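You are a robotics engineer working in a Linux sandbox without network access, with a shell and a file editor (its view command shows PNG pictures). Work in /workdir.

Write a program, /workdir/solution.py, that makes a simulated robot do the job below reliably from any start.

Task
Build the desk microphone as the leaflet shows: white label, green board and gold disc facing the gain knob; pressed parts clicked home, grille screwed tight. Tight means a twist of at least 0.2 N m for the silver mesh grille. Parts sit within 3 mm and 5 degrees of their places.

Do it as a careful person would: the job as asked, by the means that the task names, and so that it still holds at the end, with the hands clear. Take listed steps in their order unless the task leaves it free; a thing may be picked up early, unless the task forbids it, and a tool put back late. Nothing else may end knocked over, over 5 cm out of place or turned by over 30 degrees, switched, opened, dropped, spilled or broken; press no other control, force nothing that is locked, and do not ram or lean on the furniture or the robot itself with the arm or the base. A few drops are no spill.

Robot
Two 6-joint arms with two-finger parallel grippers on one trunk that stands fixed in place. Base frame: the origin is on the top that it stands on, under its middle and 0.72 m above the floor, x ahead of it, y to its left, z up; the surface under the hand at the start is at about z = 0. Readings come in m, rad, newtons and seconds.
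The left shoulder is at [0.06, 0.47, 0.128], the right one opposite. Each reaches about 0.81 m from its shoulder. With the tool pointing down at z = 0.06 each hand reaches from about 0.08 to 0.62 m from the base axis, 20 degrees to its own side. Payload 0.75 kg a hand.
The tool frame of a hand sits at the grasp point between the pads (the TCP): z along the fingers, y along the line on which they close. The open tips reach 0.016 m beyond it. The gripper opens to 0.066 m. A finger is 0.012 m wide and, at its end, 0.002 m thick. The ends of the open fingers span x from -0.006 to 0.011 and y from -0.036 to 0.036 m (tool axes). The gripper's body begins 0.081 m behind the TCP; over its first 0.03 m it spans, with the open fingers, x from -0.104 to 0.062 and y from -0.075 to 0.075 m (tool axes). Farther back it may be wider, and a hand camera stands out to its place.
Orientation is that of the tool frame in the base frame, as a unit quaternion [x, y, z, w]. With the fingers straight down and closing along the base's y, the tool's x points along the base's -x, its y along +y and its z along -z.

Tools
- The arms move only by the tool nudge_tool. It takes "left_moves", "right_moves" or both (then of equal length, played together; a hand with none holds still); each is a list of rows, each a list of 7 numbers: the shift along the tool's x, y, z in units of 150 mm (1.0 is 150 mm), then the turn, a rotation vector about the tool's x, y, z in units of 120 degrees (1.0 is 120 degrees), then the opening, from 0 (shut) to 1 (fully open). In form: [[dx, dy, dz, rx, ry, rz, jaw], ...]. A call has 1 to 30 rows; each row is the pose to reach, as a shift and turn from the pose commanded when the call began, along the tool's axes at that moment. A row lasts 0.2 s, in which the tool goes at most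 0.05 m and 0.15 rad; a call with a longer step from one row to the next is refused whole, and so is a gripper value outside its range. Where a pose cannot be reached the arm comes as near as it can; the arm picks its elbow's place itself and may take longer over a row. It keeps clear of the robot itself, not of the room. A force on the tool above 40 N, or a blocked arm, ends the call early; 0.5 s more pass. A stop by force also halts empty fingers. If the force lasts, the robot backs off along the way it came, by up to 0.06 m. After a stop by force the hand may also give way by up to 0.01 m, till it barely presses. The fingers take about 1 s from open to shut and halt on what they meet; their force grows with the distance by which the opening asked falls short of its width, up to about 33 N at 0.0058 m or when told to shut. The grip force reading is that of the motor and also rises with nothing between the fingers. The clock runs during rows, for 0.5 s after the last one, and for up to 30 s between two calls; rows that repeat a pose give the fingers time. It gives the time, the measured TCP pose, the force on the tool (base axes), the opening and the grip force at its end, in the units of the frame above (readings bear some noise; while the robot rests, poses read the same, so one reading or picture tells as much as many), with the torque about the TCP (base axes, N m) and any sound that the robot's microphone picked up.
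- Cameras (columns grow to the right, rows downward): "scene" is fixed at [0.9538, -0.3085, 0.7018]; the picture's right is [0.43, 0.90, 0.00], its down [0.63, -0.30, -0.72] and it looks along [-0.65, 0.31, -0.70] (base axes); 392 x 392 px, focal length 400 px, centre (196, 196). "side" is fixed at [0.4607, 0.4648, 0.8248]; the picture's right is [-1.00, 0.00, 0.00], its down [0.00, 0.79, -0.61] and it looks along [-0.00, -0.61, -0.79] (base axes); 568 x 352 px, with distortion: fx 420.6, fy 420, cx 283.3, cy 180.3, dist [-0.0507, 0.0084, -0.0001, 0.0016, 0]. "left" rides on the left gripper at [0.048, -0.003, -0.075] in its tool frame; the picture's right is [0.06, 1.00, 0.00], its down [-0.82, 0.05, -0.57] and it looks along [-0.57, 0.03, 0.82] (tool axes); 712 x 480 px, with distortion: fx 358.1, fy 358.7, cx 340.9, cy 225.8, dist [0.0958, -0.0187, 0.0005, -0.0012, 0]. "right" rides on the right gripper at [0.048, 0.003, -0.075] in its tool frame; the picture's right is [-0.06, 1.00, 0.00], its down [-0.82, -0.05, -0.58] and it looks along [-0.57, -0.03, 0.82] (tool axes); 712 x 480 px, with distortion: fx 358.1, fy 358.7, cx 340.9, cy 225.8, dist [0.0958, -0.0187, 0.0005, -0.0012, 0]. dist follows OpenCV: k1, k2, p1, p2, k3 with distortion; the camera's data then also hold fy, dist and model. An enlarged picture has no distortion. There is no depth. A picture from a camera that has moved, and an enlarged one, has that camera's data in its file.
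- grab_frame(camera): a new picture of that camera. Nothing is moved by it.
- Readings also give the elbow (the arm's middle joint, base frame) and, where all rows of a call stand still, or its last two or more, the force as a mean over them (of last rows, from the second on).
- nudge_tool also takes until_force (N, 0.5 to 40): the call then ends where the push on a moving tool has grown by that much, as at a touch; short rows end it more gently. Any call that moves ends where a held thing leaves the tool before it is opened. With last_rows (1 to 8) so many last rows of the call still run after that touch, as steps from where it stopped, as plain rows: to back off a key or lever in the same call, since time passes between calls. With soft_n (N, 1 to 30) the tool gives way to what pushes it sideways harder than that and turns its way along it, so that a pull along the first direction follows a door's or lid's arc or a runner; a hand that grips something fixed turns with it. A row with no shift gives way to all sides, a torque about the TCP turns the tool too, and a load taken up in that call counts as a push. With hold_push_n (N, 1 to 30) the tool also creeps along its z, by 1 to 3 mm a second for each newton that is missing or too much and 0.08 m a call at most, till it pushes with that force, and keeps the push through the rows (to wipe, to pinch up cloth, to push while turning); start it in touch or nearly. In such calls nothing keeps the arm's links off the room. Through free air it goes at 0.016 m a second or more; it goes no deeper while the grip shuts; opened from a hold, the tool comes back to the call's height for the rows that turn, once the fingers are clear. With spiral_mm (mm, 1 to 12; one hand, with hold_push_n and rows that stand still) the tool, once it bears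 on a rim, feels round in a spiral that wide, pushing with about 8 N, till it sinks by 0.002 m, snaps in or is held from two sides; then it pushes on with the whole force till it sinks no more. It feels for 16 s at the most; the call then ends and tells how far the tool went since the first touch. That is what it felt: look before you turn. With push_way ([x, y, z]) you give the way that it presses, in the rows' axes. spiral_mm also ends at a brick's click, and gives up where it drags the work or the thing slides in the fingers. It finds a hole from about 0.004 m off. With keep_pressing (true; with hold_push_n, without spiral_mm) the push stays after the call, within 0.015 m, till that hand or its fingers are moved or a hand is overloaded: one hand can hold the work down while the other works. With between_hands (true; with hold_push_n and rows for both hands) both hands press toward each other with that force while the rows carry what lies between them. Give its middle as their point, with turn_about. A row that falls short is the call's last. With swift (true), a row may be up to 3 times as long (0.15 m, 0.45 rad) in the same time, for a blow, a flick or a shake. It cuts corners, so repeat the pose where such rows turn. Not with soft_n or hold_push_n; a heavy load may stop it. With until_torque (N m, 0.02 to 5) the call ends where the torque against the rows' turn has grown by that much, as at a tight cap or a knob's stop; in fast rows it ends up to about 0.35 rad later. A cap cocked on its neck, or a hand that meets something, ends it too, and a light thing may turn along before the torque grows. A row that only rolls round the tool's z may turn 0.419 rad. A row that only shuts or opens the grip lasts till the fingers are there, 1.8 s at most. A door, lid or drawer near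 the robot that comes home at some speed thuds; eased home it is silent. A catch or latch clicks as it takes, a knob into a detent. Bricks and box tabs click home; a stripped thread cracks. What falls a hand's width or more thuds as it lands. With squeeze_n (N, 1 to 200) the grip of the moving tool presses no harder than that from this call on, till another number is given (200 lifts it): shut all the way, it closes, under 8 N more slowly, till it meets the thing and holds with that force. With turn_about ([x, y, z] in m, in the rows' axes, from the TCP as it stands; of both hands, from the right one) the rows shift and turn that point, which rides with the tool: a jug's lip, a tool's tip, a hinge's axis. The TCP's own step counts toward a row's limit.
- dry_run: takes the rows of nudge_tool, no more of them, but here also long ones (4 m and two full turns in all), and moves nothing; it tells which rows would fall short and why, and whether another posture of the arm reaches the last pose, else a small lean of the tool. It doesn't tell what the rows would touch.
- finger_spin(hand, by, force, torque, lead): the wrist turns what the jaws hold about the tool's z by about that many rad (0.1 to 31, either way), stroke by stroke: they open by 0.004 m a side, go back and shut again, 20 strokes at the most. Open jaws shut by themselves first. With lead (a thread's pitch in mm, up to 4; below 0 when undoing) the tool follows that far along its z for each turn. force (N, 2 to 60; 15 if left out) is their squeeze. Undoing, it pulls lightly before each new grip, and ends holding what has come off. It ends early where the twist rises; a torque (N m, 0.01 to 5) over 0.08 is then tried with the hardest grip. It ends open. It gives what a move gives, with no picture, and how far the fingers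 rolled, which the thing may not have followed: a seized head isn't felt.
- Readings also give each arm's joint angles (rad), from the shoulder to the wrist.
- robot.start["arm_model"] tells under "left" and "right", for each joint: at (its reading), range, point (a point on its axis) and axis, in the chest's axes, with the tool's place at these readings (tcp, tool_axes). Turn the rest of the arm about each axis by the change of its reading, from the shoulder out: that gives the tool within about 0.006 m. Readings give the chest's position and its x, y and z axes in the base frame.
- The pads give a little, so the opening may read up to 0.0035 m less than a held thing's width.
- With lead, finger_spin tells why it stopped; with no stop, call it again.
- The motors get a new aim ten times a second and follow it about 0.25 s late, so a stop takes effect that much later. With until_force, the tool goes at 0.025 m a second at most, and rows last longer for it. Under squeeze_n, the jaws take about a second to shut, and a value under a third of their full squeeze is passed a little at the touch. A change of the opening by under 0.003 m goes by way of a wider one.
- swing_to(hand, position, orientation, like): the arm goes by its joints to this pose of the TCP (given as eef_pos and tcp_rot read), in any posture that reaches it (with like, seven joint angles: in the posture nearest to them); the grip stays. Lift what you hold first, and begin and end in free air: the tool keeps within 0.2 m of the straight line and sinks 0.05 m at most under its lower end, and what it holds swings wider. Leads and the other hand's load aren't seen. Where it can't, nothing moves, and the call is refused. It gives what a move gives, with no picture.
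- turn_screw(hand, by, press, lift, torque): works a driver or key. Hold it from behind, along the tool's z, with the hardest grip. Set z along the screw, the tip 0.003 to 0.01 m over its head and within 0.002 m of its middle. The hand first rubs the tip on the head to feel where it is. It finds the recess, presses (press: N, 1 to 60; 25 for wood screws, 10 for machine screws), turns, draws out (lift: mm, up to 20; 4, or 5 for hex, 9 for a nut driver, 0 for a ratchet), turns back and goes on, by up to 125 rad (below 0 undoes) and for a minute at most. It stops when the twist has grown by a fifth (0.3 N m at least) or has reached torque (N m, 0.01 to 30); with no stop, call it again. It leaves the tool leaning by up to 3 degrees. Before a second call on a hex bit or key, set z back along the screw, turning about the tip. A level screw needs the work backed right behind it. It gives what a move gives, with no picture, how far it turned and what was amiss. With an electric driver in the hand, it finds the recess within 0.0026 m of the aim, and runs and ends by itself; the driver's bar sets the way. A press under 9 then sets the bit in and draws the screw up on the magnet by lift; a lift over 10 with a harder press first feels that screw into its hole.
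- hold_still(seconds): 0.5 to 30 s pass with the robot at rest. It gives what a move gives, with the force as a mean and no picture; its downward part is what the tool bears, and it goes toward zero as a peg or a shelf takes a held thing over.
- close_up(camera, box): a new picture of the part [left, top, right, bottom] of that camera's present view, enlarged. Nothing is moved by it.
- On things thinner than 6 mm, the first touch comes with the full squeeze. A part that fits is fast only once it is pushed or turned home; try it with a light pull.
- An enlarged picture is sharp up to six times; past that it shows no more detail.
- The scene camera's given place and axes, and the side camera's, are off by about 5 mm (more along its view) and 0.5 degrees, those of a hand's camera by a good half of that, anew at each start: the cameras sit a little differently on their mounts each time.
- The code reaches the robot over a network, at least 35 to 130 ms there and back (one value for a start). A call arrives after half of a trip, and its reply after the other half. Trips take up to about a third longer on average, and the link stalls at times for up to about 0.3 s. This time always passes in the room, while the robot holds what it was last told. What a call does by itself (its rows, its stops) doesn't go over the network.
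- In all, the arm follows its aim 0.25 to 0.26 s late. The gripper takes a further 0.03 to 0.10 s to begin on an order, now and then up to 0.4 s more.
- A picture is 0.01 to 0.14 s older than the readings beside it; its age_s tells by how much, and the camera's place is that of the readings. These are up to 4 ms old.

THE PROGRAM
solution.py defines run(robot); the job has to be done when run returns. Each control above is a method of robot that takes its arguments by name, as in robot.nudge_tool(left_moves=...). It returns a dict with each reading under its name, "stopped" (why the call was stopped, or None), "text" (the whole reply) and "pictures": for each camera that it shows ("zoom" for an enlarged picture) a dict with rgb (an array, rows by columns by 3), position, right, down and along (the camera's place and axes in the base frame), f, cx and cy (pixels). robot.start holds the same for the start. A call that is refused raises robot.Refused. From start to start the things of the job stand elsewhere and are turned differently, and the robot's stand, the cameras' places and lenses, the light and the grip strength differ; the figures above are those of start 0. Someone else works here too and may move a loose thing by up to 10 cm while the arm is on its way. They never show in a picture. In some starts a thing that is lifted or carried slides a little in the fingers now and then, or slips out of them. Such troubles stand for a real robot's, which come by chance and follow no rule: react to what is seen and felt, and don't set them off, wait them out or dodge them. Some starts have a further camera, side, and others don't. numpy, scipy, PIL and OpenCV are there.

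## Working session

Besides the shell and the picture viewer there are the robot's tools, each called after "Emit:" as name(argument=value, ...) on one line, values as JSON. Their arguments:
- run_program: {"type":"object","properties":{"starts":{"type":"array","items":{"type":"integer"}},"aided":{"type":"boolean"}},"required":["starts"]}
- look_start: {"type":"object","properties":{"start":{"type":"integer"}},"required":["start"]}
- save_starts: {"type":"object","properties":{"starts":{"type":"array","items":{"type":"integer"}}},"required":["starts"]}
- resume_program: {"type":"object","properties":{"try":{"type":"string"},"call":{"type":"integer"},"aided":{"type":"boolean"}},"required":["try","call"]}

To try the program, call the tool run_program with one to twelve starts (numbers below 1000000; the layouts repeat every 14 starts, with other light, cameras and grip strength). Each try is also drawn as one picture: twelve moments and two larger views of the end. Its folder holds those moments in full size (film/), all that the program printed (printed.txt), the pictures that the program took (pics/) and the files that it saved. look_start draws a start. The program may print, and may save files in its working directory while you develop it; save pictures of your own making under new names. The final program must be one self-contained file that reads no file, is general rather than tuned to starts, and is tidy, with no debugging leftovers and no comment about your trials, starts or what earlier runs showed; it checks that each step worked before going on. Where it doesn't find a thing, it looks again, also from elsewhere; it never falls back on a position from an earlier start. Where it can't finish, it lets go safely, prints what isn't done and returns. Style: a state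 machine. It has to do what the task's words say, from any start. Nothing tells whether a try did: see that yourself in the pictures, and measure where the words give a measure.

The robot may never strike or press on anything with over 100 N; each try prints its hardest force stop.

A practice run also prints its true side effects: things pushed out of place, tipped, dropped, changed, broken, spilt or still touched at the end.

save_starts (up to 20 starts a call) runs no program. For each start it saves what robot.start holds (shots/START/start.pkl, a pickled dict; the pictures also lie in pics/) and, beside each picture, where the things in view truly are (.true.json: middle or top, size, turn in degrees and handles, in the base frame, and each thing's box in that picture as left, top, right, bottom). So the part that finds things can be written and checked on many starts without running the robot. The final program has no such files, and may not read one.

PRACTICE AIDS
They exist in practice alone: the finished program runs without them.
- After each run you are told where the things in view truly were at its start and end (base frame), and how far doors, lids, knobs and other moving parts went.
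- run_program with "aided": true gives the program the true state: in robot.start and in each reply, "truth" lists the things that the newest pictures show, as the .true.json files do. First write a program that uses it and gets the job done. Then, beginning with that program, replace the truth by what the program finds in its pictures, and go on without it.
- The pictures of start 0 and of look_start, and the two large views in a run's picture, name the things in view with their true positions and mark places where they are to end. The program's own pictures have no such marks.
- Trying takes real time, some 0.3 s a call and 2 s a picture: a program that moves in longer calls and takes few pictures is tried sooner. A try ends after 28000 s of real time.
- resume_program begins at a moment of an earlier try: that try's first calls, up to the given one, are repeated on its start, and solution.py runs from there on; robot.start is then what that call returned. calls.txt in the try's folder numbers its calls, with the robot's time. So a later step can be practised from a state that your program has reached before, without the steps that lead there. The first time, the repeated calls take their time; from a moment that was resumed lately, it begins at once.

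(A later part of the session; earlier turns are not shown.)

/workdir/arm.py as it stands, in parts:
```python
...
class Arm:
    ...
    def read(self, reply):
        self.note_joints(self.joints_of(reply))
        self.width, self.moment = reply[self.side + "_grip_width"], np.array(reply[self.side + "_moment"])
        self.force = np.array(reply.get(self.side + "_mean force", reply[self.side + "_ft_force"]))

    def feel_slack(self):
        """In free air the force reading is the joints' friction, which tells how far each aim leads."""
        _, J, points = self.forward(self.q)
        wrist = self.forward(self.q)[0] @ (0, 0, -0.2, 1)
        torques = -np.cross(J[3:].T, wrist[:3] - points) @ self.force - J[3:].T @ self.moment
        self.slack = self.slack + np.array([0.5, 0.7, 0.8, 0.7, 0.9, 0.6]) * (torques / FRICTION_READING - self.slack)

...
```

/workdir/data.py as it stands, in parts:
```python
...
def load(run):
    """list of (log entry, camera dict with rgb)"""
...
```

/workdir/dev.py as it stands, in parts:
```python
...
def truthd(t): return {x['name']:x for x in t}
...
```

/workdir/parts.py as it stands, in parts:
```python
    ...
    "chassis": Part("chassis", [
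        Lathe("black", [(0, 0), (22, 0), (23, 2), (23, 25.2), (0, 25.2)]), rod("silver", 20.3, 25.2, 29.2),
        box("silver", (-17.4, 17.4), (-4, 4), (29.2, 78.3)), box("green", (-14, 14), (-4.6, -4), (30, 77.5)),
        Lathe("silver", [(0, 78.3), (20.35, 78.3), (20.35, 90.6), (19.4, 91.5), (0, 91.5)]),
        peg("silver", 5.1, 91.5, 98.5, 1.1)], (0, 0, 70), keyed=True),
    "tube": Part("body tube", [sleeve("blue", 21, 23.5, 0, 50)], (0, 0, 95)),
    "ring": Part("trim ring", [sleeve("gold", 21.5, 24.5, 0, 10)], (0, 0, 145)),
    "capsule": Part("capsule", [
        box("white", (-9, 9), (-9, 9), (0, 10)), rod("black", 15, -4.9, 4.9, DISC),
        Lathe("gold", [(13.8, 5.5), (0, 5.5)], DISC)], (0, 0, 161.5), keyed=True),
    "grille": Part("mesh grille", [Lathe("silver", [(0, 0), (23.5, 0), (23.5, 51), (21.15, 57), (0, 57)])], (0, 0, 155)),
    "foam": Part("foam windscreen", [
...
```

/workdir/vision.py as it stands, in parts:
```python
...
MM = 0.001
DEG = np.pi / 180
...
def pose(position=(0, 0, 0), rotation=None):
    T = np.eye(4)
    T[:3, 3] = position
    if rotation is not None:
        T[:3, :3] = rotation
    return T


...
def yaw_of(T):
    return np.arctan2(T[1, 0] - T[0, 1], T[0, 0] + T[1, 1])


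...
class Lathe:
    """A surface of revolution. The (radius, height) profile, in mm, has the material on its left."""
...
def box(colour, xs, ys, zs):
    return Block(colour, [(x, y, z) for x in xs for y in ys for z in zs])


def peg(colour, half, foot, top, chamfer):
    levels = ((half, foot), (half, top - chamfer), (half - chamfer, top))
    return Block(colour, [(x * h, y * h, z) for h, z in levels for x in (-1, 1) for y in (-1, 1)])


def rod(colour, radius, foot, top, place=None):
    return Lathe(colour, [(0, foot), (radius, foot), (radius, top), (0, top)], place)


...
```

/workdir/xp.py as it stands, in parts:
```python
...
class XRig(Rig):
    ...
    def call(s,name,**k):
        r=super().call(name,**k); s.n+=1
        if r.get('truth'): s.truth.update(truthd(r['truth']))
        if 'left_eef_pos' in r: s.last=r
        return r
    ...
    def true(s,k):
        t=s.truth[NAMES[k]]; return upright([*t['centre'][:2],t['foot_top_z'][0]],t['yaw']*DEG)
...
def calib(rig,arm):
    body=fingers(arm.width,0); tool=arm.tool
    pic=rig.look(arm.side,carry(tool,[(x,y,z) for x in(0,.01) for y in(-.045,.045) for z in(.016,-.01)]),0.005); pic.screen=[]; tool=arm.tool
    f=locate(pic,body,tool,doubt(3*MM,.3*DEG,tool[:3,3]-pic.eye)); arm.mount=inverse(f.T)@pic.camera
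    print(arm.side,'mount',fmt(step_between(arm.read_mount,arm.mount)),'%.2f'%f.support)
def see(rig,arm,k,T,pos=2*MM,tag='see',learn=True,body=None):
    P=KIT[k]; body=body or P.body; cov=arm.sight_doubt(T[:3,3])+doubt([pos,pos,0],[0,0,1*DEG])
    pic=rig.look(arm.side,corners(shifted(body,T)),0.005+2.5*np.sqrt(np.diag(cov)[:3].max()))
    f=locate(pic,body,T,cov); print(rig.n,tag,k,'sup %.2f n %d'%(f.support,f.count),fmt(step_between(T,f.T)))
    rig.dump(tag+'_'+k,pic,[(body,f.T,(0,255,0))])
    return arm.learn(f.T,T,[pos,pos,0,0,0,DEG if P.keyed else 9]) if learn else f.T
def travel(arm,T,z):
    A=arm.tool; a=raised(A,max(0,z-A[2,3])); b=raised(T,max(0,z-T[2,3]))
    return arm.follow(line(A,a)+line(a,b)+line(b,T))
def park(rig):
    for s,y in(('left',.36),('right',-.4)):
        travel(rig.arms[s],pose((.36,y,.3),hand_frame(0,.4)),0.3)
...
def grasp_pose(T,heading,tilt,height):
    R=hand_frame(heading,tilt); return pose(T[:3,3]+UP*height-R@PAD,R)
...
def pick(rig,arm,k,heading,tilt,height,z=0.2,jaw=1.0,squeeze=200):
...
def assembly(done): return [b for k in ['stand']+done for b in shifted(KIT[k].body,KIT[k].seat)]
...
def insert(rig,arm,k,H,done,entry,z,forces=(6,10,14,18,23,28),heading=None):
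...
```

```bash
cd /workdir && cat xp.py solution.py dev.py
```

```text
"""experiment helpers (dev only)"""
from arm import *
import pickle, re
from dev import NAMES, truthd
from shapes_dev import draw
np.set_printoptions(linewidth=200,suppress=True)
U=np.array([MM,MM,MM,DEG,DEG,DEG])
def fmt(s): return ' '.join('%.1f'%v for v in s/U)
class XRig(Rig):
    def __init__(s,robot): s.n=0; s.truth=truthd(robot.start.get('truth') or []); s.k=0; super().__init__(robot)
    def call(s,name,**k):
        r=super().call(name,**k); s.n+=1
        if r.get('truth'): s.truth.update(truthd(r['truth']))
        if 'left_eef_pos' in r: s.last=r
        return r
    def words(s):
        return ' | '.join(l for l in s.last['text'].split('\n') if not re.match(r'(left|right|chest|time)[_ ]',l))
    def dump(s,tag,pic,items):
        s.k+=1; cv2.imwrite('o%03d_%s.jpg'%(s.n,tag),draw(pic,items)[::-1,::-1,::-1],[1,92])
        pickle.dump(dict(png=cv2.imencode('.png',pic.rgb)[1],camera=pic.camera,f=pic.f,centre=pic.centre,screen=pic.screen,Ts=[i[1] for i in items]),open('o%03d_%s.pkl'%(s.n,tag),'wb'))
    def true(s,k):
        t=s.truth[NAMES[k]]; return upright([*t['centre'][:2],t['foot_top_z'][0]],t['yaw']*DEG)
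    def tell(s,k):
        t=s.truth[NAMES[k]]; return '%s %s yaw %s tilt %s z %s'%(k,t['centre'],t['yaw'],t['tilt'],t['foot_top_z'])
def calib(rig,arm):
    body=fingers(arm.width,0); tool=arm.tool
    pic=rig.look(arm.side,carry(tool,[(x,y,z) for x in(0,.01) for y in(-.045,.045) for z in(.016,-.01)]),0.005); pic.screen=[]; tool=arm.tool
    f=locate(pic,body,tool,doubt(3*MM,.3*DEG,tool[:3,3]-pic.eye)); arm.mount=inverse(f.T)@pic.camera
    print(arm.side,'mount',fmt(step_between(arm.read_mount,arm.mount)),'%.2f'%f.support)
def see(rig,arm,k,T,pos=2*MM,tag='see',learn=True,body=None):
    P=KIT[k]; body=body or P.body; cov=arm.sight_doubt(T[:3,3])+doubt([pos,pos,0],[0,0,1*DEG])
    pic=rig.look(arm.side,corners(shifted(body,T)),0.005+2.5*np.sqrt(np.diag(cov)[:3].max()))
    f=locate(pic,body,T,cov); print(rig.n,tag,k,'sup %.2f n %d'%(f.support,f.count),fmt(step_between(T,f.T)))
    rig.dump(tag+'_'+k,pic,[(body,f.T,(0,255,0))])
    return arm.learn(f.T,T,[pos,pos,0,0,0,DEG if P.keyed else 9]) if learn else f.T
def travel(arm,T,z):
    A=arm.tool; a=raised(A,max(0,z-A[2,3])); b=raised(T,max(0,z-T[2,3]))
    return arm.follow(line(A,a)+line(a,b)+line(b,T))
def park(rig):
    for s,y in(('left',.36),('right',-.4)):
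        travel(rig.arms[s],pose((.36,y,.3),hand_frame(0,.4)),0.3)
PAD=np.array([0.0053,0,0.012])
def grasp_pose(T,heading,tilt,height):
    R=hand_frame(heading,tilt); return pose(T[:3,3]+UP*height-R@PAD,R)
def descend(rig,arm,point,height,tol=0.7*MM):
    for i in range(4):
        left=carry(arm.tool,point)[2]-height
        if left<tol: break
        arm.lower(point,height+(2*MM if left>5*MM else 0)); arm.feel_slack(); print('    lower: left %.1f'%((carry(arm.tool,point)[2]-height)/MM),arm.force,rig.words())
def hover(arm,G,point,lift):
    return arm.tool_at(arm.lowered(arm.joints_for(G,arm.q),point,carry(G,point)[2]+lift))
def trim(rig,arm,G,point,within):
    n=rig.n; m0=arm.miss_below(G,point)[0]; ok=arm.trim(G,point,within); print('    trim',fmt(m0),'->',fmt(arm.miss_below(G,point)[0]),'calls',rig.n-n,ok,'height %.1f'%((carry(arm.tool,point)-carry(G,point))[2]/MM))
def pick(rig,arm,k,heading,tilt,height,z=0.2,jaw=1.0,squeeze=200):
    P=KIT[k]; arm.jaw=jaw
    while True:
        T=rig.true(k); lift=P.height-height+0.015
        travel(arm,raised(grasp_pose(T,heading,tilt,height),lift+0.03)@pose((0,0,-0.02)),z)
        rig.call('grab_frame',camera='scene'); rig.call('grab_frame',camera=arm.side)
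        if np.linalg.norm(rig.true(k)-T)>0.003: print('MOVED'); continue
        S=see(rig,arm,k,T,4*MM); T=upright(S[:3,3],yaw_of(S))
        arm.move(hover(arm,grasp_pose(T,heading,tilt,height),PAD,lift),shift=0.012)
        rig.call('grab_frame',camera='scene')
        if np.linalg.norm(rig.true(k)[:3,3]-T[:3,3])>0.012: print('MOVED'); continue
        break
    S=see(rig,arm,k,T,1*MM,learn=False); T=upright(S[:3,3],yaw_of(S)); G=grasp_pose(T,heading,tilt,height)
    trim(rig,arm,G,PAD,0.5*MM); descend(rig,arm,PAD,carry(G,PAD)[2]); print('  at',fmt(step_between(G,arm.tool)))
    S=see(rig,arm,k,T,1*MM,learn=False)
    arm.set_jaw(0,squeeze_n=squeeze); print('  grip',arm.width,rig.last[arm.side+'_grasp_force'],rig.words())
    H=inverse(arm.tool)@S
    arm.move(raised(arm.tool,0.03),shift=0.01)
    return held(rig,arm,k,H,2*MM,3*DEG)
def held(rig,arm,k,H,pos,rot):
    P=KIT[k]; pic=rig.look(arm.side,corners(shifted(P.body,arm.tool@H)),0.008); T=arm.tool@H
    f=locate(pic,P.body,T,doubt(pos,rot,T[:3,3]-arm.tool[:3,3])); H2=inverse(arm.tool)@f.T
    print(rig.n,'held',k,'sup %.2f n %d'%(f.support,f.count),fmt(step_between(H,H2)),'w',arm.width); rig.dump('held_'+k,pic,[(P.body,f.T,(0,255,0))])
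    return H2
def assembly(done): return [b for k in ['stand']+done for b in shifted(KIT[k].body,KIT[k].seat)]
def both(rig,arm,k,H,S,covS,done,rot=1*DEG,tag='both'):
    P=KIT[k]; A=assembly(done); T=arm.tool@H
    pts=np.r_[corners(shifted(P.body,T)),carry(S@P.seat,[(x*.03,y*.03,-.03) for x in(-1,1) for y in(-1,1)])]
    pic=rig.look(arm.side,pts,0.006); T=arm.tool@H; base=pic.screen
    f=locate(pic,P.body,T,doubt(0.7*MM,rot,T[:3,3]-arm.tool[:3,3])); H2=inverse(arm.tool)@f.T
    pic.screen=base+shifted(P.body,f.T); seat=pose(P.seat[:3,3]); body=shifted(A,inverse(seat))
    g=locate(pic,body,S@seat,covS); S2=g.T@inverse(seat)
    rel=step_between(np.eye(4),inverse(g.T)@f.T)
    if not P.keyed: rel[3:]=np.cross(UP,(inverse(g.T)@f.T)[:3,2])
    print(rig.n,tag,k,'sup %.2f/%d %.2f/%d'%(f.support,f.count,g.support,g.count),'dH',fmt(step_between(H,H2)),'dS',fmt(step_between(S@seat,g.T)),'REL',fmt(rel),'sd',fmt(np.sqrt(np.diag(g.cov))))
    pic.screen=base; rig.dump(tag+'_'+k,pic,[(P.body,f.T,(0,255,0)),(body,g.T,(255,0,255))])
    return H2,S2,g.cov,rel
def goal(arm,k,H,S,gap):
    P=KIT[k]; T=S@P.seat@pose((0,0,gap))
    if not P.keyed: T=T@upright((0,0,0),yaw_of(inverse(T)@arm.tool@H))
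    return T@inverse(H)
def align(rig,arm,k,H,S,done,entry,lift=0.008):
    cov=arm.sight_doubt((S@KIT[k].seat)[:3,3])
    H,S,cov,rel=both(rig,arm,k,H,S,cov,done); cov=cov+doubt(0.5*MM,0.3*DEG)
    arm.move(hover(arm,goal(arm,k,H,S,entry),H[:3,3],lift),shift=0.006)
    for i in range(2):
        H,S,cov,rel=both(rig,arm,k,H,S,cov,done); cov=cov+doubt(0.5*MM,0.3*DEG)
        trim(rig,arm,goal(arm,k,H,S,entry),H[:3,3],0.5*MM)
    return H,S,cov
def press(rig,arm,point,n,rows=5,q=None):
    T=arm.tool; q=arm.q if q is None else q; r=arm.ramp(q+arm.yielding(q,-UP*n,point),rows)
    print(rig.n,'press',n,'moved',fmt(step_between(T@pose(point),arm.tool@pose(point))),'F',arm.force,'w',arm.width,rig.words())

def insert(rig,arm,k,H,done,entry,z,forces=(6,10,14,18,23,28),heading=None):
    S=rig.true('stand'); P=KIT[k]; G=goal(arm,k,H,S,entry+0.025)
    if heading is not None:
        C=S@P.seat; G=C@upright((0,0,0),heading-np.arctan2(G[1,2],G[0,2]))@inverse(C)@G
    travel(arm,G,z)
    H,S,cov=align(rig,arm,k,H,S,done,entry); p=H[:3,3]; seat=(S@P.seat)[2,3]
    descend(rig,arm,p,seat+entry+1*MM); H,S,cov,rel=both(rig,arm,k,H,S,cov+doubt(1*MM,0.5*DEG),done,2*DEG,'entry')
    for i in range(2):
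        arm.lower(p,carry(arm.tool,p)[2]-2.5*MM); print('  F',arm.force,rig.words()); H,S,cov,rel=both(rig,arm,k,H,S,cov+doubt(1*MM,0.5*DEG),done,2*DEG,'down')
    while rel[2]>8*MM:
        z0=rel[2]; arm.move(goal(arm,k,H,S,max(rel[2]-0.015,0.004)),shift=0.003); print('  F',arm.force,rig.words()); H,S,cov,rel=both(rig,arm,k,H,S,cov+doubt(1*MM,0.5*DEG),done,2*DEG,'slide')
        if z0-rel[2]<2*MM: break
    for n in forces:
        press(rig,arm,p,n); snap='snap' in rig.words(); H,S,cov,rel=both(rig,arm,k,H,S,cov+doubt(1*MM,0.5*DEG),done,2*DEG,'pushed'); print('   ',rig.tell(k),rig.tell('stand'))
        if snap: break
    press(rig,arm,p,0)
    arm.set_jaw(1.0); print(rig.words()); arm.move(arm.tool@pose((0,0,-0.02)),shift=0.01); arm.move(raised(arm.tool,0.04)@pose((0,0,-0.03)),shift=0.01); done.append(k)
    see(rig,arm,'stand',S,body=assembly(done),learn=False); print('   ',rig.tell(k),rig.tell('stand'))
def start_arm(rig,side):
    arm=rig.arms[side]; S=rig.true('stand'); rad=np.arctan2(*(S[:3,3]-arm.shoulder)[1::-1])
    travel(arm,grasp_pose(S,rad,25*DEG,0.03)@pose((0.02,0,-0.11 if side=='right' else -0.24)),0.3); calib(rig,arm)
    see(rig,arm,'stand',S,3*MM); return arm,rad
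import sys; sys.path.insert(0,'/workdir')
from xp import *
def run(robot):
    rig=XRig(robot); park(rig); arm,rad=start_arm(rig,'right'); done=[]
    for k,hd,tilt,height,entry,z in (('knob',rad+0.3,20,7,6.8,0.16),('mount',rad+0.5,25,20,10,0.16),('chassis',rad+0.3,35,84,9.5,0.24),('tube',rad+0.0,35,40,66.5,0.28)):
        H=pick(rig,arm,k,hd,tilt*DEG,height*MM,z=z)
        insert(rig,arm,k,H,done,entry*MM,z)
    park(rig); arm,rad=start_arm(rig,'left')
    for k,hd,tilt,height,entry,z in (('ring',rad+0.2,30,6,16.5,0.26),('capsule',yaw_of(rig.true('stand'))-np.pi/2,30,27,7,0.26)):
        H=pick(rig,arm,k,hd,tilt*DEG,height*MM,z=z)
        insert(rig,arm,k,H,done,entry*MM,z)
import numpy as np, pickle
from scipy.spatial.transform import Rotation as Rot
def frame(az, tilt):
    """tool frame: fingers lean by tilt toward azimuth az, camera on the low side"""
    d=np.array([np.cos(az),np.sin(az),0]); up=np.array([0,0,1.])
    z=d*np.sin(tilt)-up*np.cos(tilt); x=-d*np.cos(tilt)-up*np.sin(tilt)
    return np.stack([x,np.cross(z,x),z],1)
class Dev:
    def __init__(s, robot):
        s.robot=robot; s.r=robot.start; s.jaw={'left':1.,'right':1.}; s.log=[]; s.n=0; s.truth=robot.start.get('truth')
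    def call(s,name,**k):
        r=getattr(s.robot,name)(**k); s.n+=1
        if 'left_eef_pos' in r: s.r=r
        if r.get('truth'): s.truth=r['truth']
        s.log.append(dict(n=s.n,name=name,args=k,state={a:b for a,b in s.r.items() if a!='pictures'},text=r['text'],truth=r.get('truth'),
            pics={c:{a:b for a,b in p.items() if a!='rgb'} for c,p in r['pictures'].items()}))
        return r
    def save(s): pickle.dump(s.log,open('log.pkl','wb'))
    def pose(s,h): return np.array(s.r[h+'_eef_pos']),Rot.from_quat(s.r[h+'_tcp_rot']).as_matrix()
    def rel(s,h,dp,dr=(0,0,0),jaw=None,step=0.04,hold=0,**k):
        p,R=s.pose(h)
        if jaw is not None: s.jaw[h]=jaw
        dp=R.T@np.array(dp,float); dr=R.T@np.array(dr,float)
        n=int(max(1,np.ceil(np.linalg.norm(dp)/step),np.ceil(np.linalg.norm(dr)/0.14)))
        rows=[[*(dp*i/n/0.15),*(dr*i/n/np.radians(120)),s.jaw[h]] for i in range(1,n+1)]
        rows+=[rows[-1]]*hold
        return s.call('nudge_tool',**{h+'_moves':[[float(v) for v in r] for r in rows]},**k)
    def go(s,h,p,R=None,it=1,**k):
        for i in range(it):
            p0,R0=s.pose(h)
            r=s.rel(h,np.array(p)-p0,(0,0,0) if R is None else Rot.from_matrix(R@R0.T).as_rotvec(),**k)
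        return r
    def show(s,h,tag=''):
        r=s.r; print(s.n,tag,r['time_s'],r[h+'_eef_pos'],r[h+'_tcp_rot'],'F',r[h+'_ft_force'],'M',r[h+'_moment'],'w',r[h+'_grip_width'],r[h+'_grasp_force'],'q',[v for i,v in enumerate(r[h+'_joint angles']) if i!=2],r['stopped'])

SH={'left':np.array([0.06,0.47,0.128]),'right':np.array([0.06,-0.47,0.128])}
def truthd(t): return {x['name']:x for x in t}
NAMES=dict(stand='microphone desk stand',tube='blue body tube',ring='gold trim ring',foam='red foam windscreen',knob='orange gain knob',mount='black shock mount',chassis='microphone chassis',capsule='gold microphone capsule',grille='silver mesh grille',board='microphone kit board')
def handpts():
    P=[]
    for z in np.linspace(0.016,-0.081,8):
        k=(0.016-z)/0.097
        for sy in(-1,1):
            for x in(-0.006-0.02*k,0.011+0.015*k):
                for y in(0.033,0.036+0.04*k): P.append((x,sy*y,z))
    for z in(-0.081,-0.111):
        for x in np.linspace(-0.104,0.062,8):
            for y in np.linspace(-0.075,0.075,7): P.append((x,y,z))
    for z in (-0.14,-0.17,-0.2):
        for x in(-0.04,0.04):
            for y in(-0.04,0,0.04): P.append((x,y,z))
    return np.array(P)
HP=handpts()
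def clearance(p,R,T):
    P=HP@R.T+p; c=P[:,2].min()-0.007
    for k,n in NAMES.items():
        if k=='board' or n not in T: continue
        t=T[n]; r=np.hypot(*(P[:,:2]-t['centre'][:2]).T)-t['size'][0]/2; h=P[:,2]-t['foot_top_z'][1]
        c=min(c,np.maximum(r,h).min())
    b=T[NAMES['board']]; a=np.radians(b['yaw']); y=(P[:,:2]-b['centre'][:2])@[-np.sin(a),np.cos(a)]
    c=min(c,np.maximum((0.19-y)*0.87+P[:,2]*0.5,P[:,2]-0.265).min())
    c=min(c,np.hypot(P[:,0],P[:,1]).min()-0.07)
    return c
def project(c,P):
    d=np.atleast_2d(P)-c['position']; x=d@c['right']/(d@c['along']); y=d@c['down']/(d@c['along'])
    if 'dist' in c:
        k1,k2,p1,p2,k3=c['dist']; r=x*x+y*y; s=1+k1*r+k2*r*r
        x,y=x*s+2*p1*x*y+p2*(r+2*x*x),y*s+p1*(r+2*y*y)+2*p2*x*y
    return np.stack([c['f']*x+c['cx'],c.get('fy',c['f'])*y+c['cy']],1)
def travel(d,h,p,R,zs=0.2):
    p0,R0=d.pose(h)
    if p0[2]<zs-0.01: d.go(h,[p0[0],p0[1],zs],R0)
    d.go(h,[p[0],p[1],max(zs,p[2])],R)
    d.go(h,p,R); d.go(h,p,R)
```

```bash
cd /workdir && cat shapes_dev.py dimfit.py data.py mont.py; ls runs runs/015_start13 | head -150; cat shots/13/pics/000_scene.true.json | head -60
```

```text
from vision import *
FACE=lambda z: pose((0,0,z*MM),turn((np.pi/2,0,0)))   # local z -> -y (front)
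D0=dict(
 stand=dict(R=66,h=12,c=1.0,rp=9,hp=50,pw=5,H=60,pc=1,sy=40,sr=3,sh=21),
 knob=dict(R=8.8,hs=12.8,rt=8,ht=13.7,rc=6.8,H=14),
 mount=dict(R=29,ri=25.5,z0=12,H=32,rh=16,hh=18,pw=5,ph=28,pc=1,l0=15,l1=29,la=32),
 chassis=dict(R=23,hc=26,rs=20,hs=31,fx=17,fy=4,f0=80,rf=20,f1=90.5,rt=19,f2=92,pw=5,H=98,pc=1),
 tube=dict(R=23.5,ri=21,H=50),
 ring=dict(R=24.5,ri=21.5,H=10),
 capsule=dict(bw=9,bh=10,R=15,t=5,zc=25,rg=13,tg=5.5),
 grille=dict(R=23.5,m0=11,m1=50,rt=20.5,H=57,c0=51),
 foam=dict(R=29,h1=45,r2=26,h2=52.5,r3=18,H=57),
)
class A:
    def __init__(s,d): s.__dict__.update(d)
def build(k,d):
    d=A(d)
    if k=='stand': S=[Lathe('black',[(0,0),(d.R,0),(d.R,d.h-d.c),(d.R-d.c,d.h),(0,d.h)],smooth=True),rod('black',d.rp,d.h,d.hp),peg('silver',d.pw,d.hp,d.H,d.pc),rod('silver',d.sr,d.h,d.sh,pose((0,-d.sy*MM,0)))]
    if k=='knob': S=[Lathe('orange',[(0,0),(d.R,0),(d.R,d.hs),(d.rt,d.ht),(0,d.ht)],smooth=True),Lathe('silver',[(d.rc,d.H),(0,d.H)])]
    if k=='mount': S=[sleeve('black',d.ri,d.R,d.z0,d.H),rod('black',d.rh,0,d.hh),peg('silver',d.pw,d.hh,d.ph,d.pc),Lathe('white',[(d.R+.1,d.l0),(d.R+.1,d.l1)],arc=d.la*DEG)]
    if k=='chassis': S=[rod('black',d.R,0,d.hc),rod('silver',d.rs,d.hc,d.hs),box('silver',(-d.fx,d.fx),(-d.fy,d.fy),(d.hs,d.f0)),Lathe('silver',[(0,d.f0),(d.rf,d.f0),(d.rf,d.f1),(d.rt,d.f2),(0,d.f2)]),peg('silver',d.pw,d.f2,d.H,d.pc)]
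    if k=='tube': S=[sleeve('blue',d.ri,d.R,0,d.H)]
    if k=='ring': S=[sleeve('gold',d.ri,d.R,0,d.H)]
    if k=='capsule': S=[box('white',(-d.bw,d.bw),(-d.bw,d.bw),(0,d.bh)),rod('black',d.R,-d.t,d.t,FACE(d.zc)),Lathe('gold',[(d.rg,d.tg),(0,d.tg)],FACE(d.zc))]
    if k=='grille': S=[Lathe('silver',[(0,0),(d.R,0),(d.R,d.c0),(d.rt,d.H),(0,d.H)])]
    if k=='foam': S=[Lathe('red',[(0,0),(d.R,0),(d.R,d.h1),(d.r2,d.h2),(d.r3,d.H),(0,d.H)],smooth=True)]
    if k=='board': S=[box('wood',(-300,300),(-150,150),(-7,0))]
    return placed(S,np.eye(4))
LAY=dict(stand=(0,.04),tube=(-.235,-.04),ring=(.14,-.04),foam=(.235,-.04),knob=(-.13,-.04),mount=(-.14,.06),chassis=(-.235,.06),capsule=(.14,.06),grille=(.235,.06),board=(0,0))
def fingers(w,grow=1.5):
    out=[]
    for s in(-1,1):
        h=w/MM/2
        out.append(Block('black',[(x,s*y,z) for xs,ys,z in (((-6-grow,11+grow),(h-grow,h+3+grow),16+grow),((-25,25),(h-grow,h+55),-81)) for x in xs for y in ys]))
    return out
def tool_of(st,h): return pose(st[h+'_eef_pos'],Rotation.from_quat(st[h+'_tcp_rot']).as_matrix())
def topic(c,rgb,screen=()):
    u,_,v=np.linalg.svd(np.c_[c['right'],c['down'],c['along']]); cam=pose(c['position'],u@v)
    if 'dist' in c:
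        K=np.array([[c['f'],0,c['cx']-.5],[0,c['fy'],c['cy']-.5],[0,0,1]]); K2=K.copy(); K2[1,1]=c['f']
        rgb=cv2.undistort(rgb,K,np.array(c['dist']),None,K2)
    return Picture(rgb,cam,c['f'],(c['cx']-.5,c['cy']-.5),screen)
def draw(pic,items,scale=1):
    im=cv2.resize(pic.rgb,None,fx=scale,fy=scale,interpolation=cv2.INTER_CUBIC)
    for body,T,col in items:
        o=Outline(pic,body,T,3.0/scale)
        for u in ((o.pixels+.5)*scale-.5).round().astype(int): im[u[1],u[0]]=col; im[u[1],min(u[0]+1,im.shape[1]-1)]=col
    return im
def sheet(ims,cols,out='/workdir/pics/m.png',scale=1,texts=None):
    h=max(i.shape[0] for i in ims); w=max(i.shape[1] for i in ims)
    W=np.zeros((h*((len(ims)+cols-1)//cols),w*cols,3),np.uint8)
    for i,im in enumerate(ims):
        im=np.ascontiguousarray(im)
        if texts: cv2.putText(im,texts[i],(4,16),0,0.55,(255,0,255),2)
        W[h*(i//cols):h*(i//cols)+im.shape[0],w*(i%cols):w*(i%cols)+im.shape[1]]=im
    if scale!=1: W=cv2.resize(W,None,fx=scale,fy=scale,interpolation=cv2.INTER_AREA)
    cv2.imwrite(out,W[:,:,::-1])
from shapes_dev import *
from data import *
import pickle,sys
def allrows(pic,body,T,sp):
    b=shifted(body,T)
    return np.concatenate([moved_edges(at,s.edges(carry(inverse(at),pic.eye),sp)) for s,at in b])
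def dimfit(k,d0,items,fixed,builder=build,widths=(6,5,4,3,2.5,2,1.5,1.2,1,1)):
    d=dict(d0); keys=[x for x in d if x not in fixed]
    for width in widths:
        H=np.eye(len(keys))*1e-1; g=np.zeros(len(keys)); back=[]
        body=builder(k,d); bodies=[builder(k,{**d,x:d[x]+1e-4}) for x in keys]
        for it in items:
            pic,T=it['pic'],it['T']
            o=Outline(pic,body,T); sp=5*np.linalg.norm(corners(shifted(body,T))-pic.eye,axis=1).mean()/pic.f
            base=allrows(pic,body,T,sp); Jd=[]
            for b in bodies:
                r=allrows(pic,b,T,sp)
                Jd.append(((pic.project(r[o.shown,:3])-o.pixels)*o.normals).sum(1)/1e-4 if len(r)==len(base) else np.zeros(len(o.pixels)))
            Jd=np.array(Jd).T; pl,st=o.candidates(int(3*width)+2)
            pull=st*np.exp(-.5*(pl/width)**2); b=pull.argmax(1); i=np.arange(len(b)); w=pull[i,b]*o.weights; m=pl[i,b]
            Jp=o.jacobian; Hp=(Jp.T*w)@Jp+np.diag([1e3]*3+[30]*3); C=(Jp.T*w)@Jd; gp=Jp.T@(w*m)
            H+=(Jd.T*w)@Jd-C.T@np.linalg.solve(Hp,C); g+=Jd.T@(w*m)-C.T@np.linalg.solve(Hp,gp); back.append((Hp,C,gp))
            it['sup']=w.sum()/o.weights.sum()
        s=np.linalg.solve(H,g)
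        for x,v in zip(keys,s): d[x]+=v
        for it,(Hp,C,gp) in zip(items,back): it['T']=nudged(it['T'],np.linalg.solve(Hp,gp-C@s))
    sd=dict(zip(keys,np.sqrt(np.diag(np.linalg.inv(H)))))
    print(k,'dict('+','.join('%s=%.2f'%(x,v) for x,v in d.items())+')','weak:',[x for x in keys if sd[x]>0.15],'sup',np.round([it['sup'] for it in items],2))
    return d
if __name__=='__main__':
    F=pickle.load(open('fits1.pkl','rb'))
    FIX=dict(stand=['R'],knob=['H'],mount=['R'],chassis=['H'],tube=['H'],ring=['R'],capsule=['R'],grille=['R'],foam=['R'])
    ims=[]
    for k in sys.argv[1:]:
        items=[f for f in F if f['k']==k]
        for f in items: f['pic']=topic(f['c'],rgb(f['c']),placed(fingers(0.066,3),f['tool']))
        d=dimfit(k,D0[k],items,FIX[k])
        for f in items[1:3]:
            u=f['pic'].project(f['T'][:3,3])[0]; x=int(np.clip(u-240,0,712-480))
            ims.append(draw(f['pic'],[(build(k,d),f['T'],(0,255,0))])[::-1,x:x+480][:,::-1])
    sheet(ims,4)
import pickle, glob, json, numpy as np, cv2
def load(run):
    """list of (log entry, camera dict with rgb)"""
    log=pickle.load(open(run+'/log.pkl','rb'))
    fs=sorted(f for f in glob.glob(run+'/pics/*.png') if not f.split('/')[-1].startswith('000_'))
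    es=[e for e in log if e['pics']]
    assert len(fs)==len(es),(len(fs),len(es))
    out=[]
    for e,f in zip(es,fs):
        c=dict(list(e['pics'].values())[0]); c['file']=f; out.append((e,c))
    return out
def rgb(c): return cv2.imread(c['file'])[:,:,::-1].copy()
import sys, glob
from PIL import Image, ImageDraw
def mont(fs, cols, out='pics/m.png', scale=1.0, label=True):
    ims=[Image.open(f).convert('RGB') for f in fs]
    w=int(max(i.width for i in ims)*scale); h=int(max(i.height for i in ims)*scale)
    W=Image.new('RGB',(w*cols,h*((len(ims)+cols-1)//cols)))
    for i,im in enumerate(ims):
        im=im.resize((int(im.width*scale),int(im.height*scale)),Image.LANCZOS)
        if label: ImageDraw.Draw(im).text((3,3),fs[i].split('/')[-1],fill=(255,0,255))
        W.paste(im,(w*(i%cols),h*(i//cols)))
    W.save(out)
if __name__=='__main__':
    mont(sys.argv[3:], int(sys.argv[1]), scale=float(sys.argv[2]))
runs:
002_start2
003_start13
004_start0
005_start0
005_start13
006_start13
007_start0
007_start13
007_start5
008_start13
009_start13
010_start0
010_start13
011_start13
012_start13
013_start0
013_start13
014_start13
015_start13

runs/015_start13:
calls.txt
film
film.png
o005_see_stand.jpg
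o005_see_stand.pkl
o009_see_knob.jpg
o009_see_knob.pkl
o012_see_knob.jpg
o012_see_knob.pkl
o019_see_knob.jpg
o019_see_knob.pkl
o022_held_knob.jpg
o022_held_knob.pkl
o024_both_knob.jpg
o024_both_knob.pkl
o026_both_knob.jpg
o026_both_knob.pkl
o031_both_knob.jpg
o031_both_knob.pkl
o041_entry_knob.jpg
o041_entry_knob.pkl
o043_down_knob.jpg
o043_down_knob.pkl
o045_down_knob.jpg
o045_down_knob.pkl
o047_pushed_knob.jpg
o047_pushed_knob.pkl
o049_pushed_knob.jpg
o049_pushed_knob.pkl
o051_pushed_knob.jpg
o051_pushed_knob.pkl
o056_see_stand.jpg
o056_see_stand.pkl
o060_see_mount.jpg
o060_see_mount.pkl
o063_see_mount.jpg
o063_see_mount.pkl
o072_see_mount.jpg
o072_see_mount.pkl
o075_held_mount.jpg
o075_held_mount.pkl
o077_both_mount.jpg
o077_both_mount.pkl
o079_both_mount.jpg
o079_both_mount.pkl
o082_both_mount.jpg
o082_both_mount.pkl
o088_entry_mount.jpg
o088_entry_mount.pkl
o090_down_mount.jpg
o090_down_mount.pkl
o092_down_mount.jpg
o092_down_mount.pkl
o094_pushed_mount.jpg
o094_pushed_mount.pkl
o096_pushed_mount.jpg
o096_pushed_mount.pkl
o098_pushed_mount.jpg
o098_pushed_mount.pkl
o103_see_stand.jpg
o103_see_stand.pkl
o107_see_chassis.jpg
o107_see_chassis.pkl
o110_see_chassis.jpg
o110_see_chassis.pkl
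o120_see_chassis.jpg
o120_see_chassis.pkl
o123_held_chassis.jpg
o123_held_chassis.pkl
o125_both_chassis.jpg
o125_both_chassis.pkl
o127_both_chassis.jpg
o127_both_chassis.pkl
o134_both_chassis.jpg
o134_both_chassis.pkl
o143_entry_chassis.jpg
o143_entry_chassis.pkl
o145_down_chassis.jpg
o145_down_chassis.pkl
o147_down_chassis.jpg
o147_down_chassis.pkl
o149_pushed_chassis.jpg
o149_pushed_chassis.pkl
o151_pushed_chassis.jpg
o151_pushed_chassis.pkl
o156_see_stand.jpg
o156_see_stand.pkl
o160_see_tube.jpg
o160_see_tube.pkl
o163_see_tube.jpg
o163_see_tube.pkl
o168_see_tube.jpg
o168_see_tube.pkl
o171_held_tube.jpg
o171_held_tube.pkl
o173_both_tube.jpg
o173_both_tube.pkl
o175_both_tube.jpg
o175_both_tube.pkl
o182_both_tube.jpg
o182_both_tube.pkl
o186_entry_tube.jpg
o186_entry_tube.pkl
o188_down_tube.jpg
o188_down_tube.pkl
o190_down_tube.jpg
o190_down_tube.pkl
o192_slide_tube.jpg
o192_slide_tube.pkl
o194_slide_tube.jpg
o194_slide_tube.pkl
o196_slide_tube.jpg
o196_slide_tube.pkl
o198_slide_tube.jpg
o198_slide_tube.pkl
o200_slide_tube.jpg
o200_slide_tube.pkl
o202_pushed_tube.jpg
o202_pushed_tube.pkl
o204_pushed_tube.jpg
o204_pushed_tube.pkl
o206_pushed_tube.jpg
o206_pushed_tube.pkl
o208_pushed_tube.jpg
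o208_pushed_tube.pkl
o210_pushed_tube.jpg
o210_pushed_tube.pkl
o212_pushed_tube.jpg
{"time_s": 0.0, "things": [{"name": "microphone desk stand", "centre": [0.274, -0.014, 0.037], "size": [0.132, 0.132, 0.06], "yaw": 48.0, "tilt": 0, "foot_top_z": [0.007, 0.067], "box": [162, 165, 223, 222]}, {"name": "blue body tube", "centre": [0.174, -0.241, 0.032], "size": [0.047, 0.047, 0.05], "yaw": 48.0, "tilt": 0, "foot_top_z": [0.007, 0.057], "box": [81, 245, 109, 275]}, {"name": "gold trim ring", "centre": [0.427, 0.035, 0.012], "size": [0.049, 0.049, 0.01], "yaw": 48.0, "tilt": 0, "foot_top_z": [0.007, 0.017], "box": [255, 194, 278, 216]}, {"name": "red foam windscreen", "centre": [0.492, 0.105, 0.036], "size": [0.058, 0.058, 0.057], "yaw": 48.0, "tilt": 0, "foot_top_z": [0.007, 0.064], "box": [293, 171, 324, 204]}, {"name": "orange gain knob", "centre": [0.245, -0.164, 0.014], "size": [0.018, 0.018, 0.014], "yaw": 48.0, "tilt": 0, "foot_top_z": [0.007, 0.021], "box": [142, 241, 151, 251]}, {"name": "black shock mount", "centre": [0.165, -0.104, 0.023], "size": [0.058, 0.058, 0.032], "yaw": 48.0, "tilt": 0, "foot_top_z": [0.007, 0.039], "box": [112, 188, 141, 217]}, {"name": "microphone chassis", "centre": [0.101, -0.174, 0.056], "size": [0.046, 0.046, 0.098], "yaw": 48.0, "tilt": 0, "foot_top_z": [0.007, 0.105], "box": [66, 195, 96, 231]}, {"name": "gold microphone capsule", "centre": [0.354, 0.103, 0.027], "size": [0.03, 0.018, 0.04], "yaw": 48.0, "tilt": 0, "foot_top_z": [0.007, 0.047], "box": [242, 156, 256, 171]}, {"name": "silver mesh grille", "centre": [0.418, 0.173, 0.036], "size": [0.047, 0.047, 0.057], "yaw": 48.0, "tilt": 0, "foot_top_z": [0.007, 0.064], "box": [277, 133, 302, 163]}, {"name": "leaflet", "centre": [0.154, 0.234, 0.133], "size": [0.42, 0.193, 0.265], "yaw":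 47.0, "tilt": 0, "foot_top_z": [0.0, 0.265], "box": [83, 0, 291, 149]}, {"name": "microphone kit board", "centre": [0.303, -0.041, 0.004], "size": [0.6, 0.3, 0.007], "yaw": 48.0, "tilt": 0, "foot_top_z": [0.0, 0.007], "box": [46, 114, 356, 327]}, {"name": "folded purple t-shirt", "centre": [0.502, 0.461, 0.031], "size": [0.215, 0.244, 0.021], "yaw": 46.0, "tilt": 0, "foot_top_z": [0.021, 0.041], "box": [314, 29, 392, 116]}, {"name": "folded purple t-shirt", "centre": [0.503, 0.453, 0.01], "size": [0.215, 0.244, 0.021], "yaw": 44.0, "tilt": 0, "foot_top_z": [0.0, 0.021], "box": [312, 50, 392, 123]}]}
```

View /workdir/start0/pics/000_scene.png

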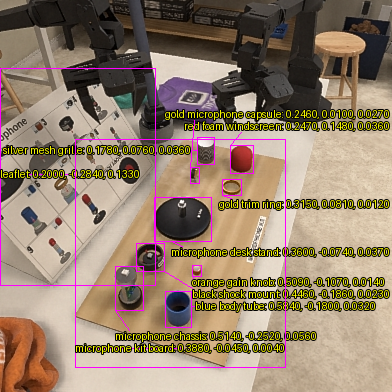

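```bash
cd /workdir && ls pics | head -50; ls runs/015_start13 | tail -30; grep -n "" runs/015_start13/calls.txt | sed -n 205,222p | cut -c1-200; python3 mont.py 3 0.7 runs/015_start13/o156_see_stand.jpg runs/015_start13/o173_both_tube.jpg runs/015_start13/o186_entry_tube.jpg runs/015_start13/o110_see_chassis.jpg runs/015_start13/o127_both_chassis.jpg runs/015_start13/o217_see_stand.jpg 2>&1 | tail -1
```

```text
leaf.png
m.png
m_scene.png
o300_held_capsule.pkl
o302_both_capsule.jpg
o302_both_capsule.pkl
o304_both_capsule.jpg
o304_both_capsule.pkl
o307_both_capsule.jpg
o307_both_capsule.pkl
o316_entry_capsule.jpg
o316_entry_capsule.pkl
o318_down_capsule.jpg
o318_down_capsule.pkl
o320_down_capsule.jpg
o320_down_capsule.pkl
o322_pushed_capsule.jpg
o322_pushed_capsule.pkl
o324_pushed_capsule.jpg
o324_pushed_capsule.pkl
o326_pushed_capsule.jpg
o326_pushed_capsule.pkl
o328_pushed_capsule.jpg
o328_pushed_capsule.pkl
o330_pushed_capsule.jpg
o330_pushed_capsule.pkl
o332_pushed_capsule.jpg
o332_pushed_capsule.pkl
o337_see_stand.jpg
o337_see_stand.pkl
pics
printed.txt
solution.py
205:205 242.9 s nudge_tool
206:206 243.0 s close_up
207:207 245.2 s nudge_tool
208:208 245.3 s close_up
209:209 247.5 s nudge_tool
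210:210 247.6 s close_up
211:211 249.8 s nudge_tool
212:212 249.9 s close_up
213:213 252.1 s nudge_tool
214:214 253.8 s nudge_tool
215:215 255.6 s nudge_tool
216:216 258.2 s nudge_tool
217:217 258.3 s close_up
218:218 260.5 s nudge_tool
219:219 265.1 s nudge_tool
220:220 269.4 s nudge_tool
221:221 269.6 s close_up
222:222 269.8 s close_up
```

View /workdir/pics/m.png

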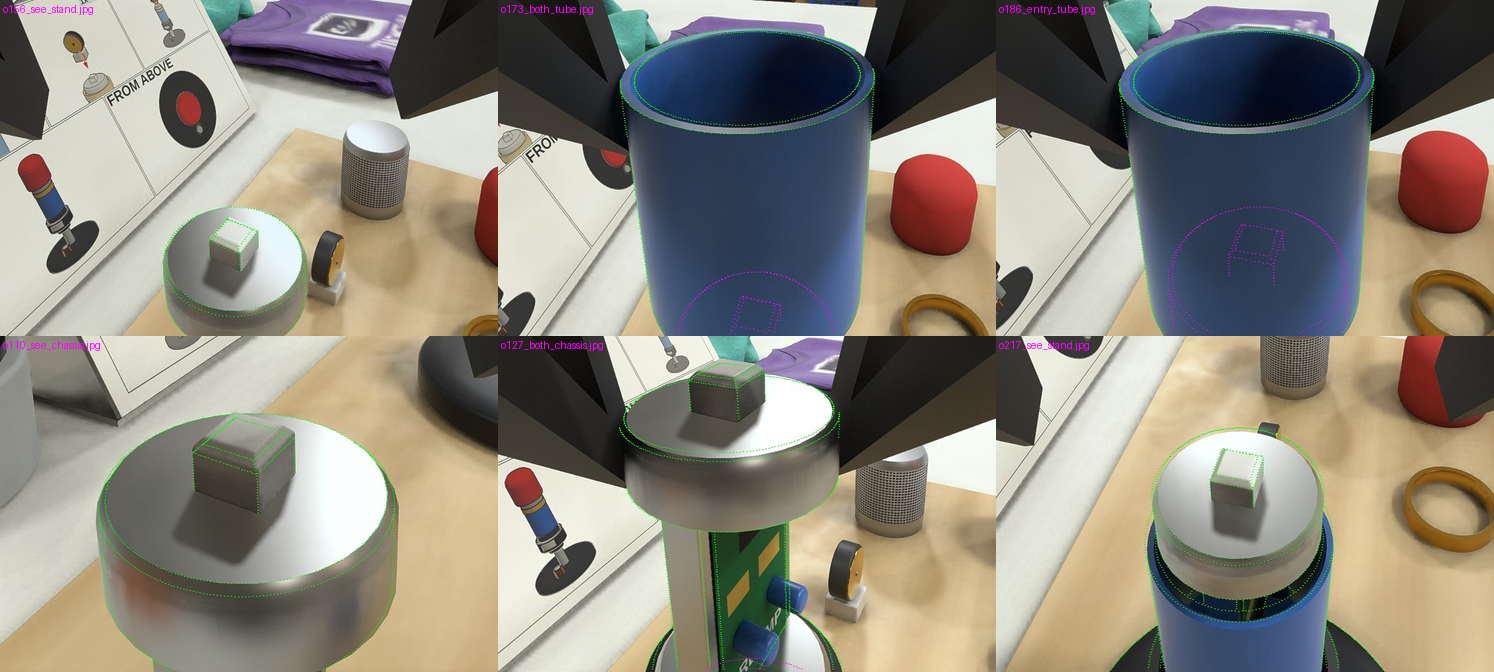

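View /workdir/pics/leaf.png

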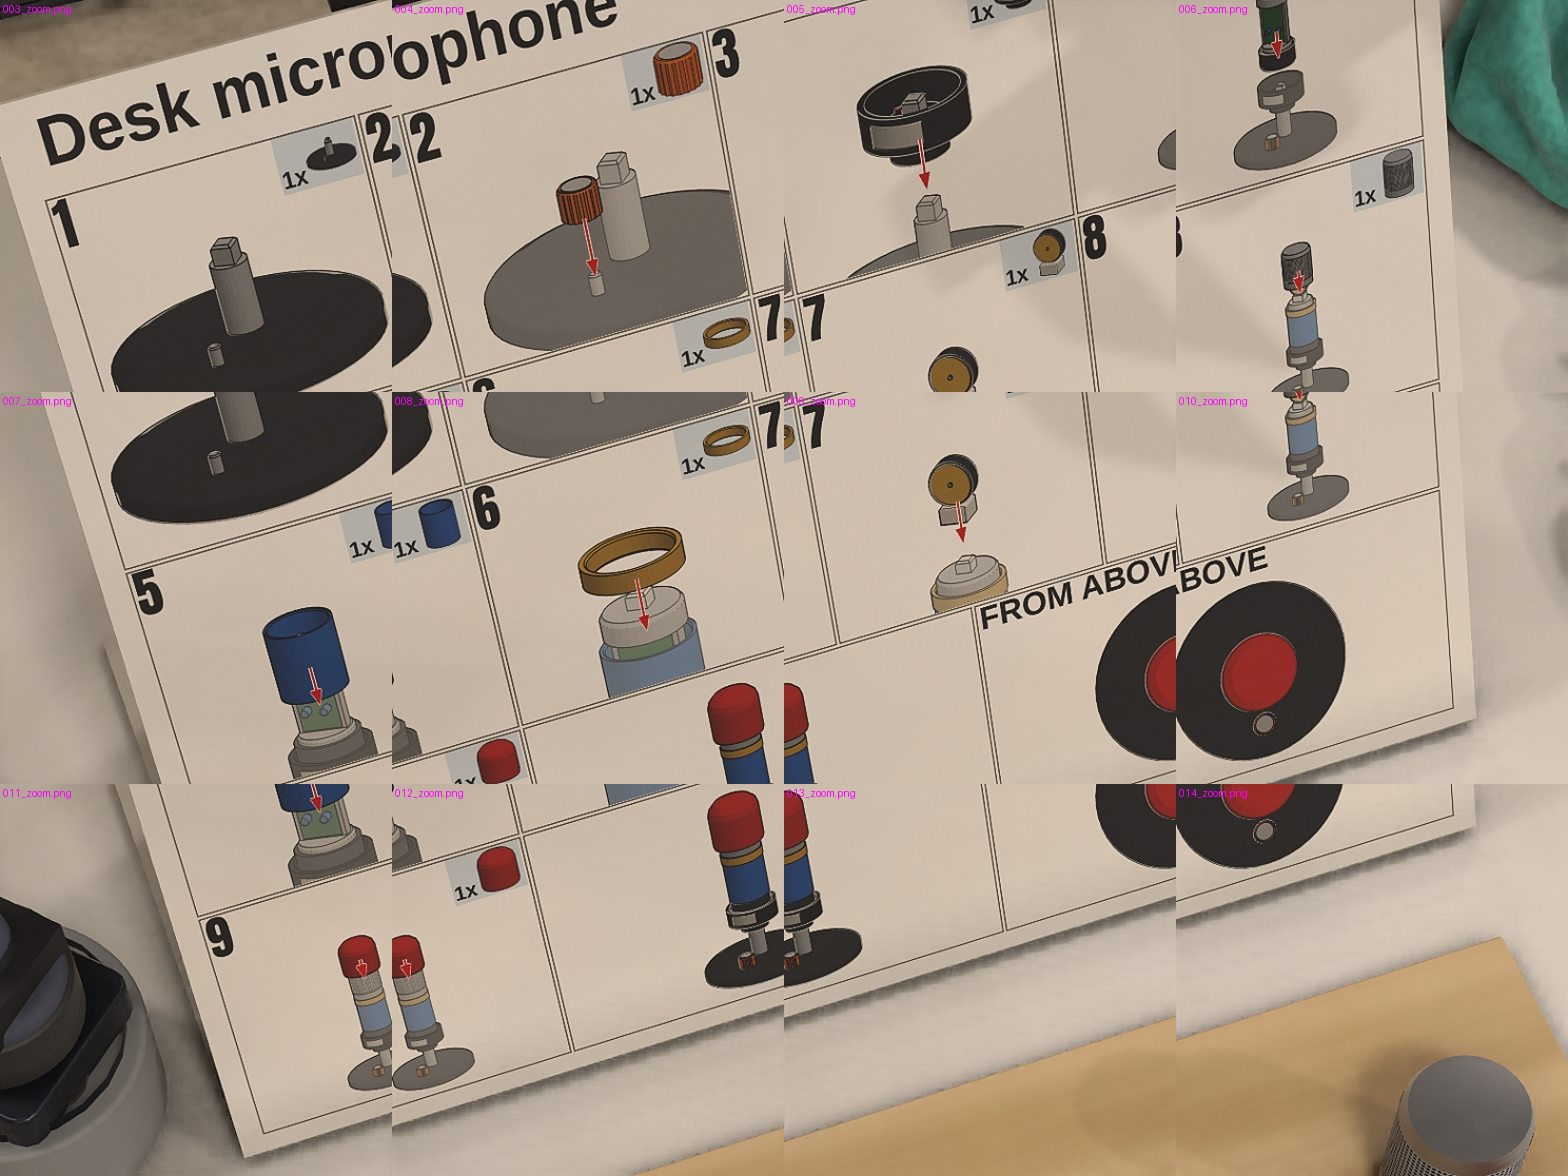

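```bash
cd /workdir && python3 - <<'E'
import re
s=open('parts.py').read()
s=s.replace('''        Lathe("black", [(0, 0), (22, 0), (23, 2), (23, 25.2), (0, 25.2)]), rod("silver", 20.3, 25.2, 29.2),
        box("silver", (-17.4, 17.4), (-4, 4), (29.2, 78.3)), box("green", (-14, 14), (-4.6, -4), (30, 77.5)),
        Lathe("silver", [(0, 78.3), (20.35, 78.3), (20.35, 90.6), (19.4, 91.5), (0, 91.5)]),
        peg("silver", 5.1, 91.5, 98.5, 1.1)], (0, 0, 70), keyed=True),''','''        rod("black", 23, 0, 22), rod("silver", 20.4, 22, 27),
        box("silver", (-17.4, 17.4), (-4, 4), (27, 78)), box("green", (-14, 14), (-4.6, -4), (28, 77.5)),
        Lathe("silver", [(0, 78), (20.4, 78), (20.4, 89.5), (19, 91), (0, 91)]),
        peg("silver", 5, 91, 98, 1.1)], (0, 0, 70), keyed=True),''')
s=s.replace('(0, 0, 95)','(0, 0, 92)').replace('(0, 0, 145)','(0, 0, 142)').replace('(0, 0, 161.5)','(0, 0, 161)').replace('(0, 0, 155)','(0, 0, 152)')
open('parts.py','w').write(s)
E
cat >> xp.py <<'E'
class Resumed:
    def __init__(s,robot,n): s.r=robot; s.start=pickle.load(open('/workdir/shots/%d/start.pkl'%n,'rb'))
    def __getattr__(s,k): return getattr(s.r,k)
def resumed(robot,n):
    rig=XRig(Resumed(robot,n)); rig.truth=truthd(__import__('json').load(open('/workdir/shots/%d/pics/000_scene.true.json'%n))['things'])
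    for a in rig.arms.values(): a.read(robot.start); a.slack=np.zeros(6); a.feel_slack()
    return rig
def start_arm2(rig,side,done,tilt=30):
    arm=rig.arms[side]; S=rig.true('stand'); rad=np.arctan2(*(S[:3,3]-arm.shoulder)[1::-1])
    travel(arm,grasp_pose(S,rad,tilt*DEG,0.15)@pose((0.03,0,-0.1)),0.28); calib(rig,arm)
    see(rig,arm,'stand',S,2*MM,body=assembly(done)); return arm,rad
E
cat > solution.py <<'E'
import sys; sys.path.insert(0,'/workdir')
from xp import *
def run(robot):
    rig=resumed(robot,13); done=['knob','mount','chassis','tube']
    park(rig); rig.call('grab_frame',camera='scene'); arm,rad=start_arm2(rig,'left',done)
    for k,hd,tilt,height,entry,z in (('ring',rad+0.2,30,6,19.5,0.24),('capsule',yaw_of(rig.true('stand'))-np.pi,25,25,7,0.24)):
        H=pick(rig,arm,k,hd,tilt*DEG,height*MM,z=z)
        insert(rig,arm,k,H,done,entry*MM,z,forces=(6,10,14,18,23))
E
python3 -c "
import pickle;d=pickle.load(open('shots/13/start.pkl','rb'));print(d.keys())"
```

```text
dict_keys(['stopped', 'text', 'time_s', 'left_eef_pos', 'left_tcp_rot', 'left_ft_force', 'left_moment', 'left_grip_width', 'left_grasp_force', 'left_joint angles', 'left_elbow', 'right_eef_pos', 'right_tcp_rot', 'right_ft_force', 'right_moment', 'right_grip_width', 'right_grasp_force', 'right_joint angles', 'right_elbow', 'chest position', 'chest axes', 'pictures', 'arm_model'])
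```

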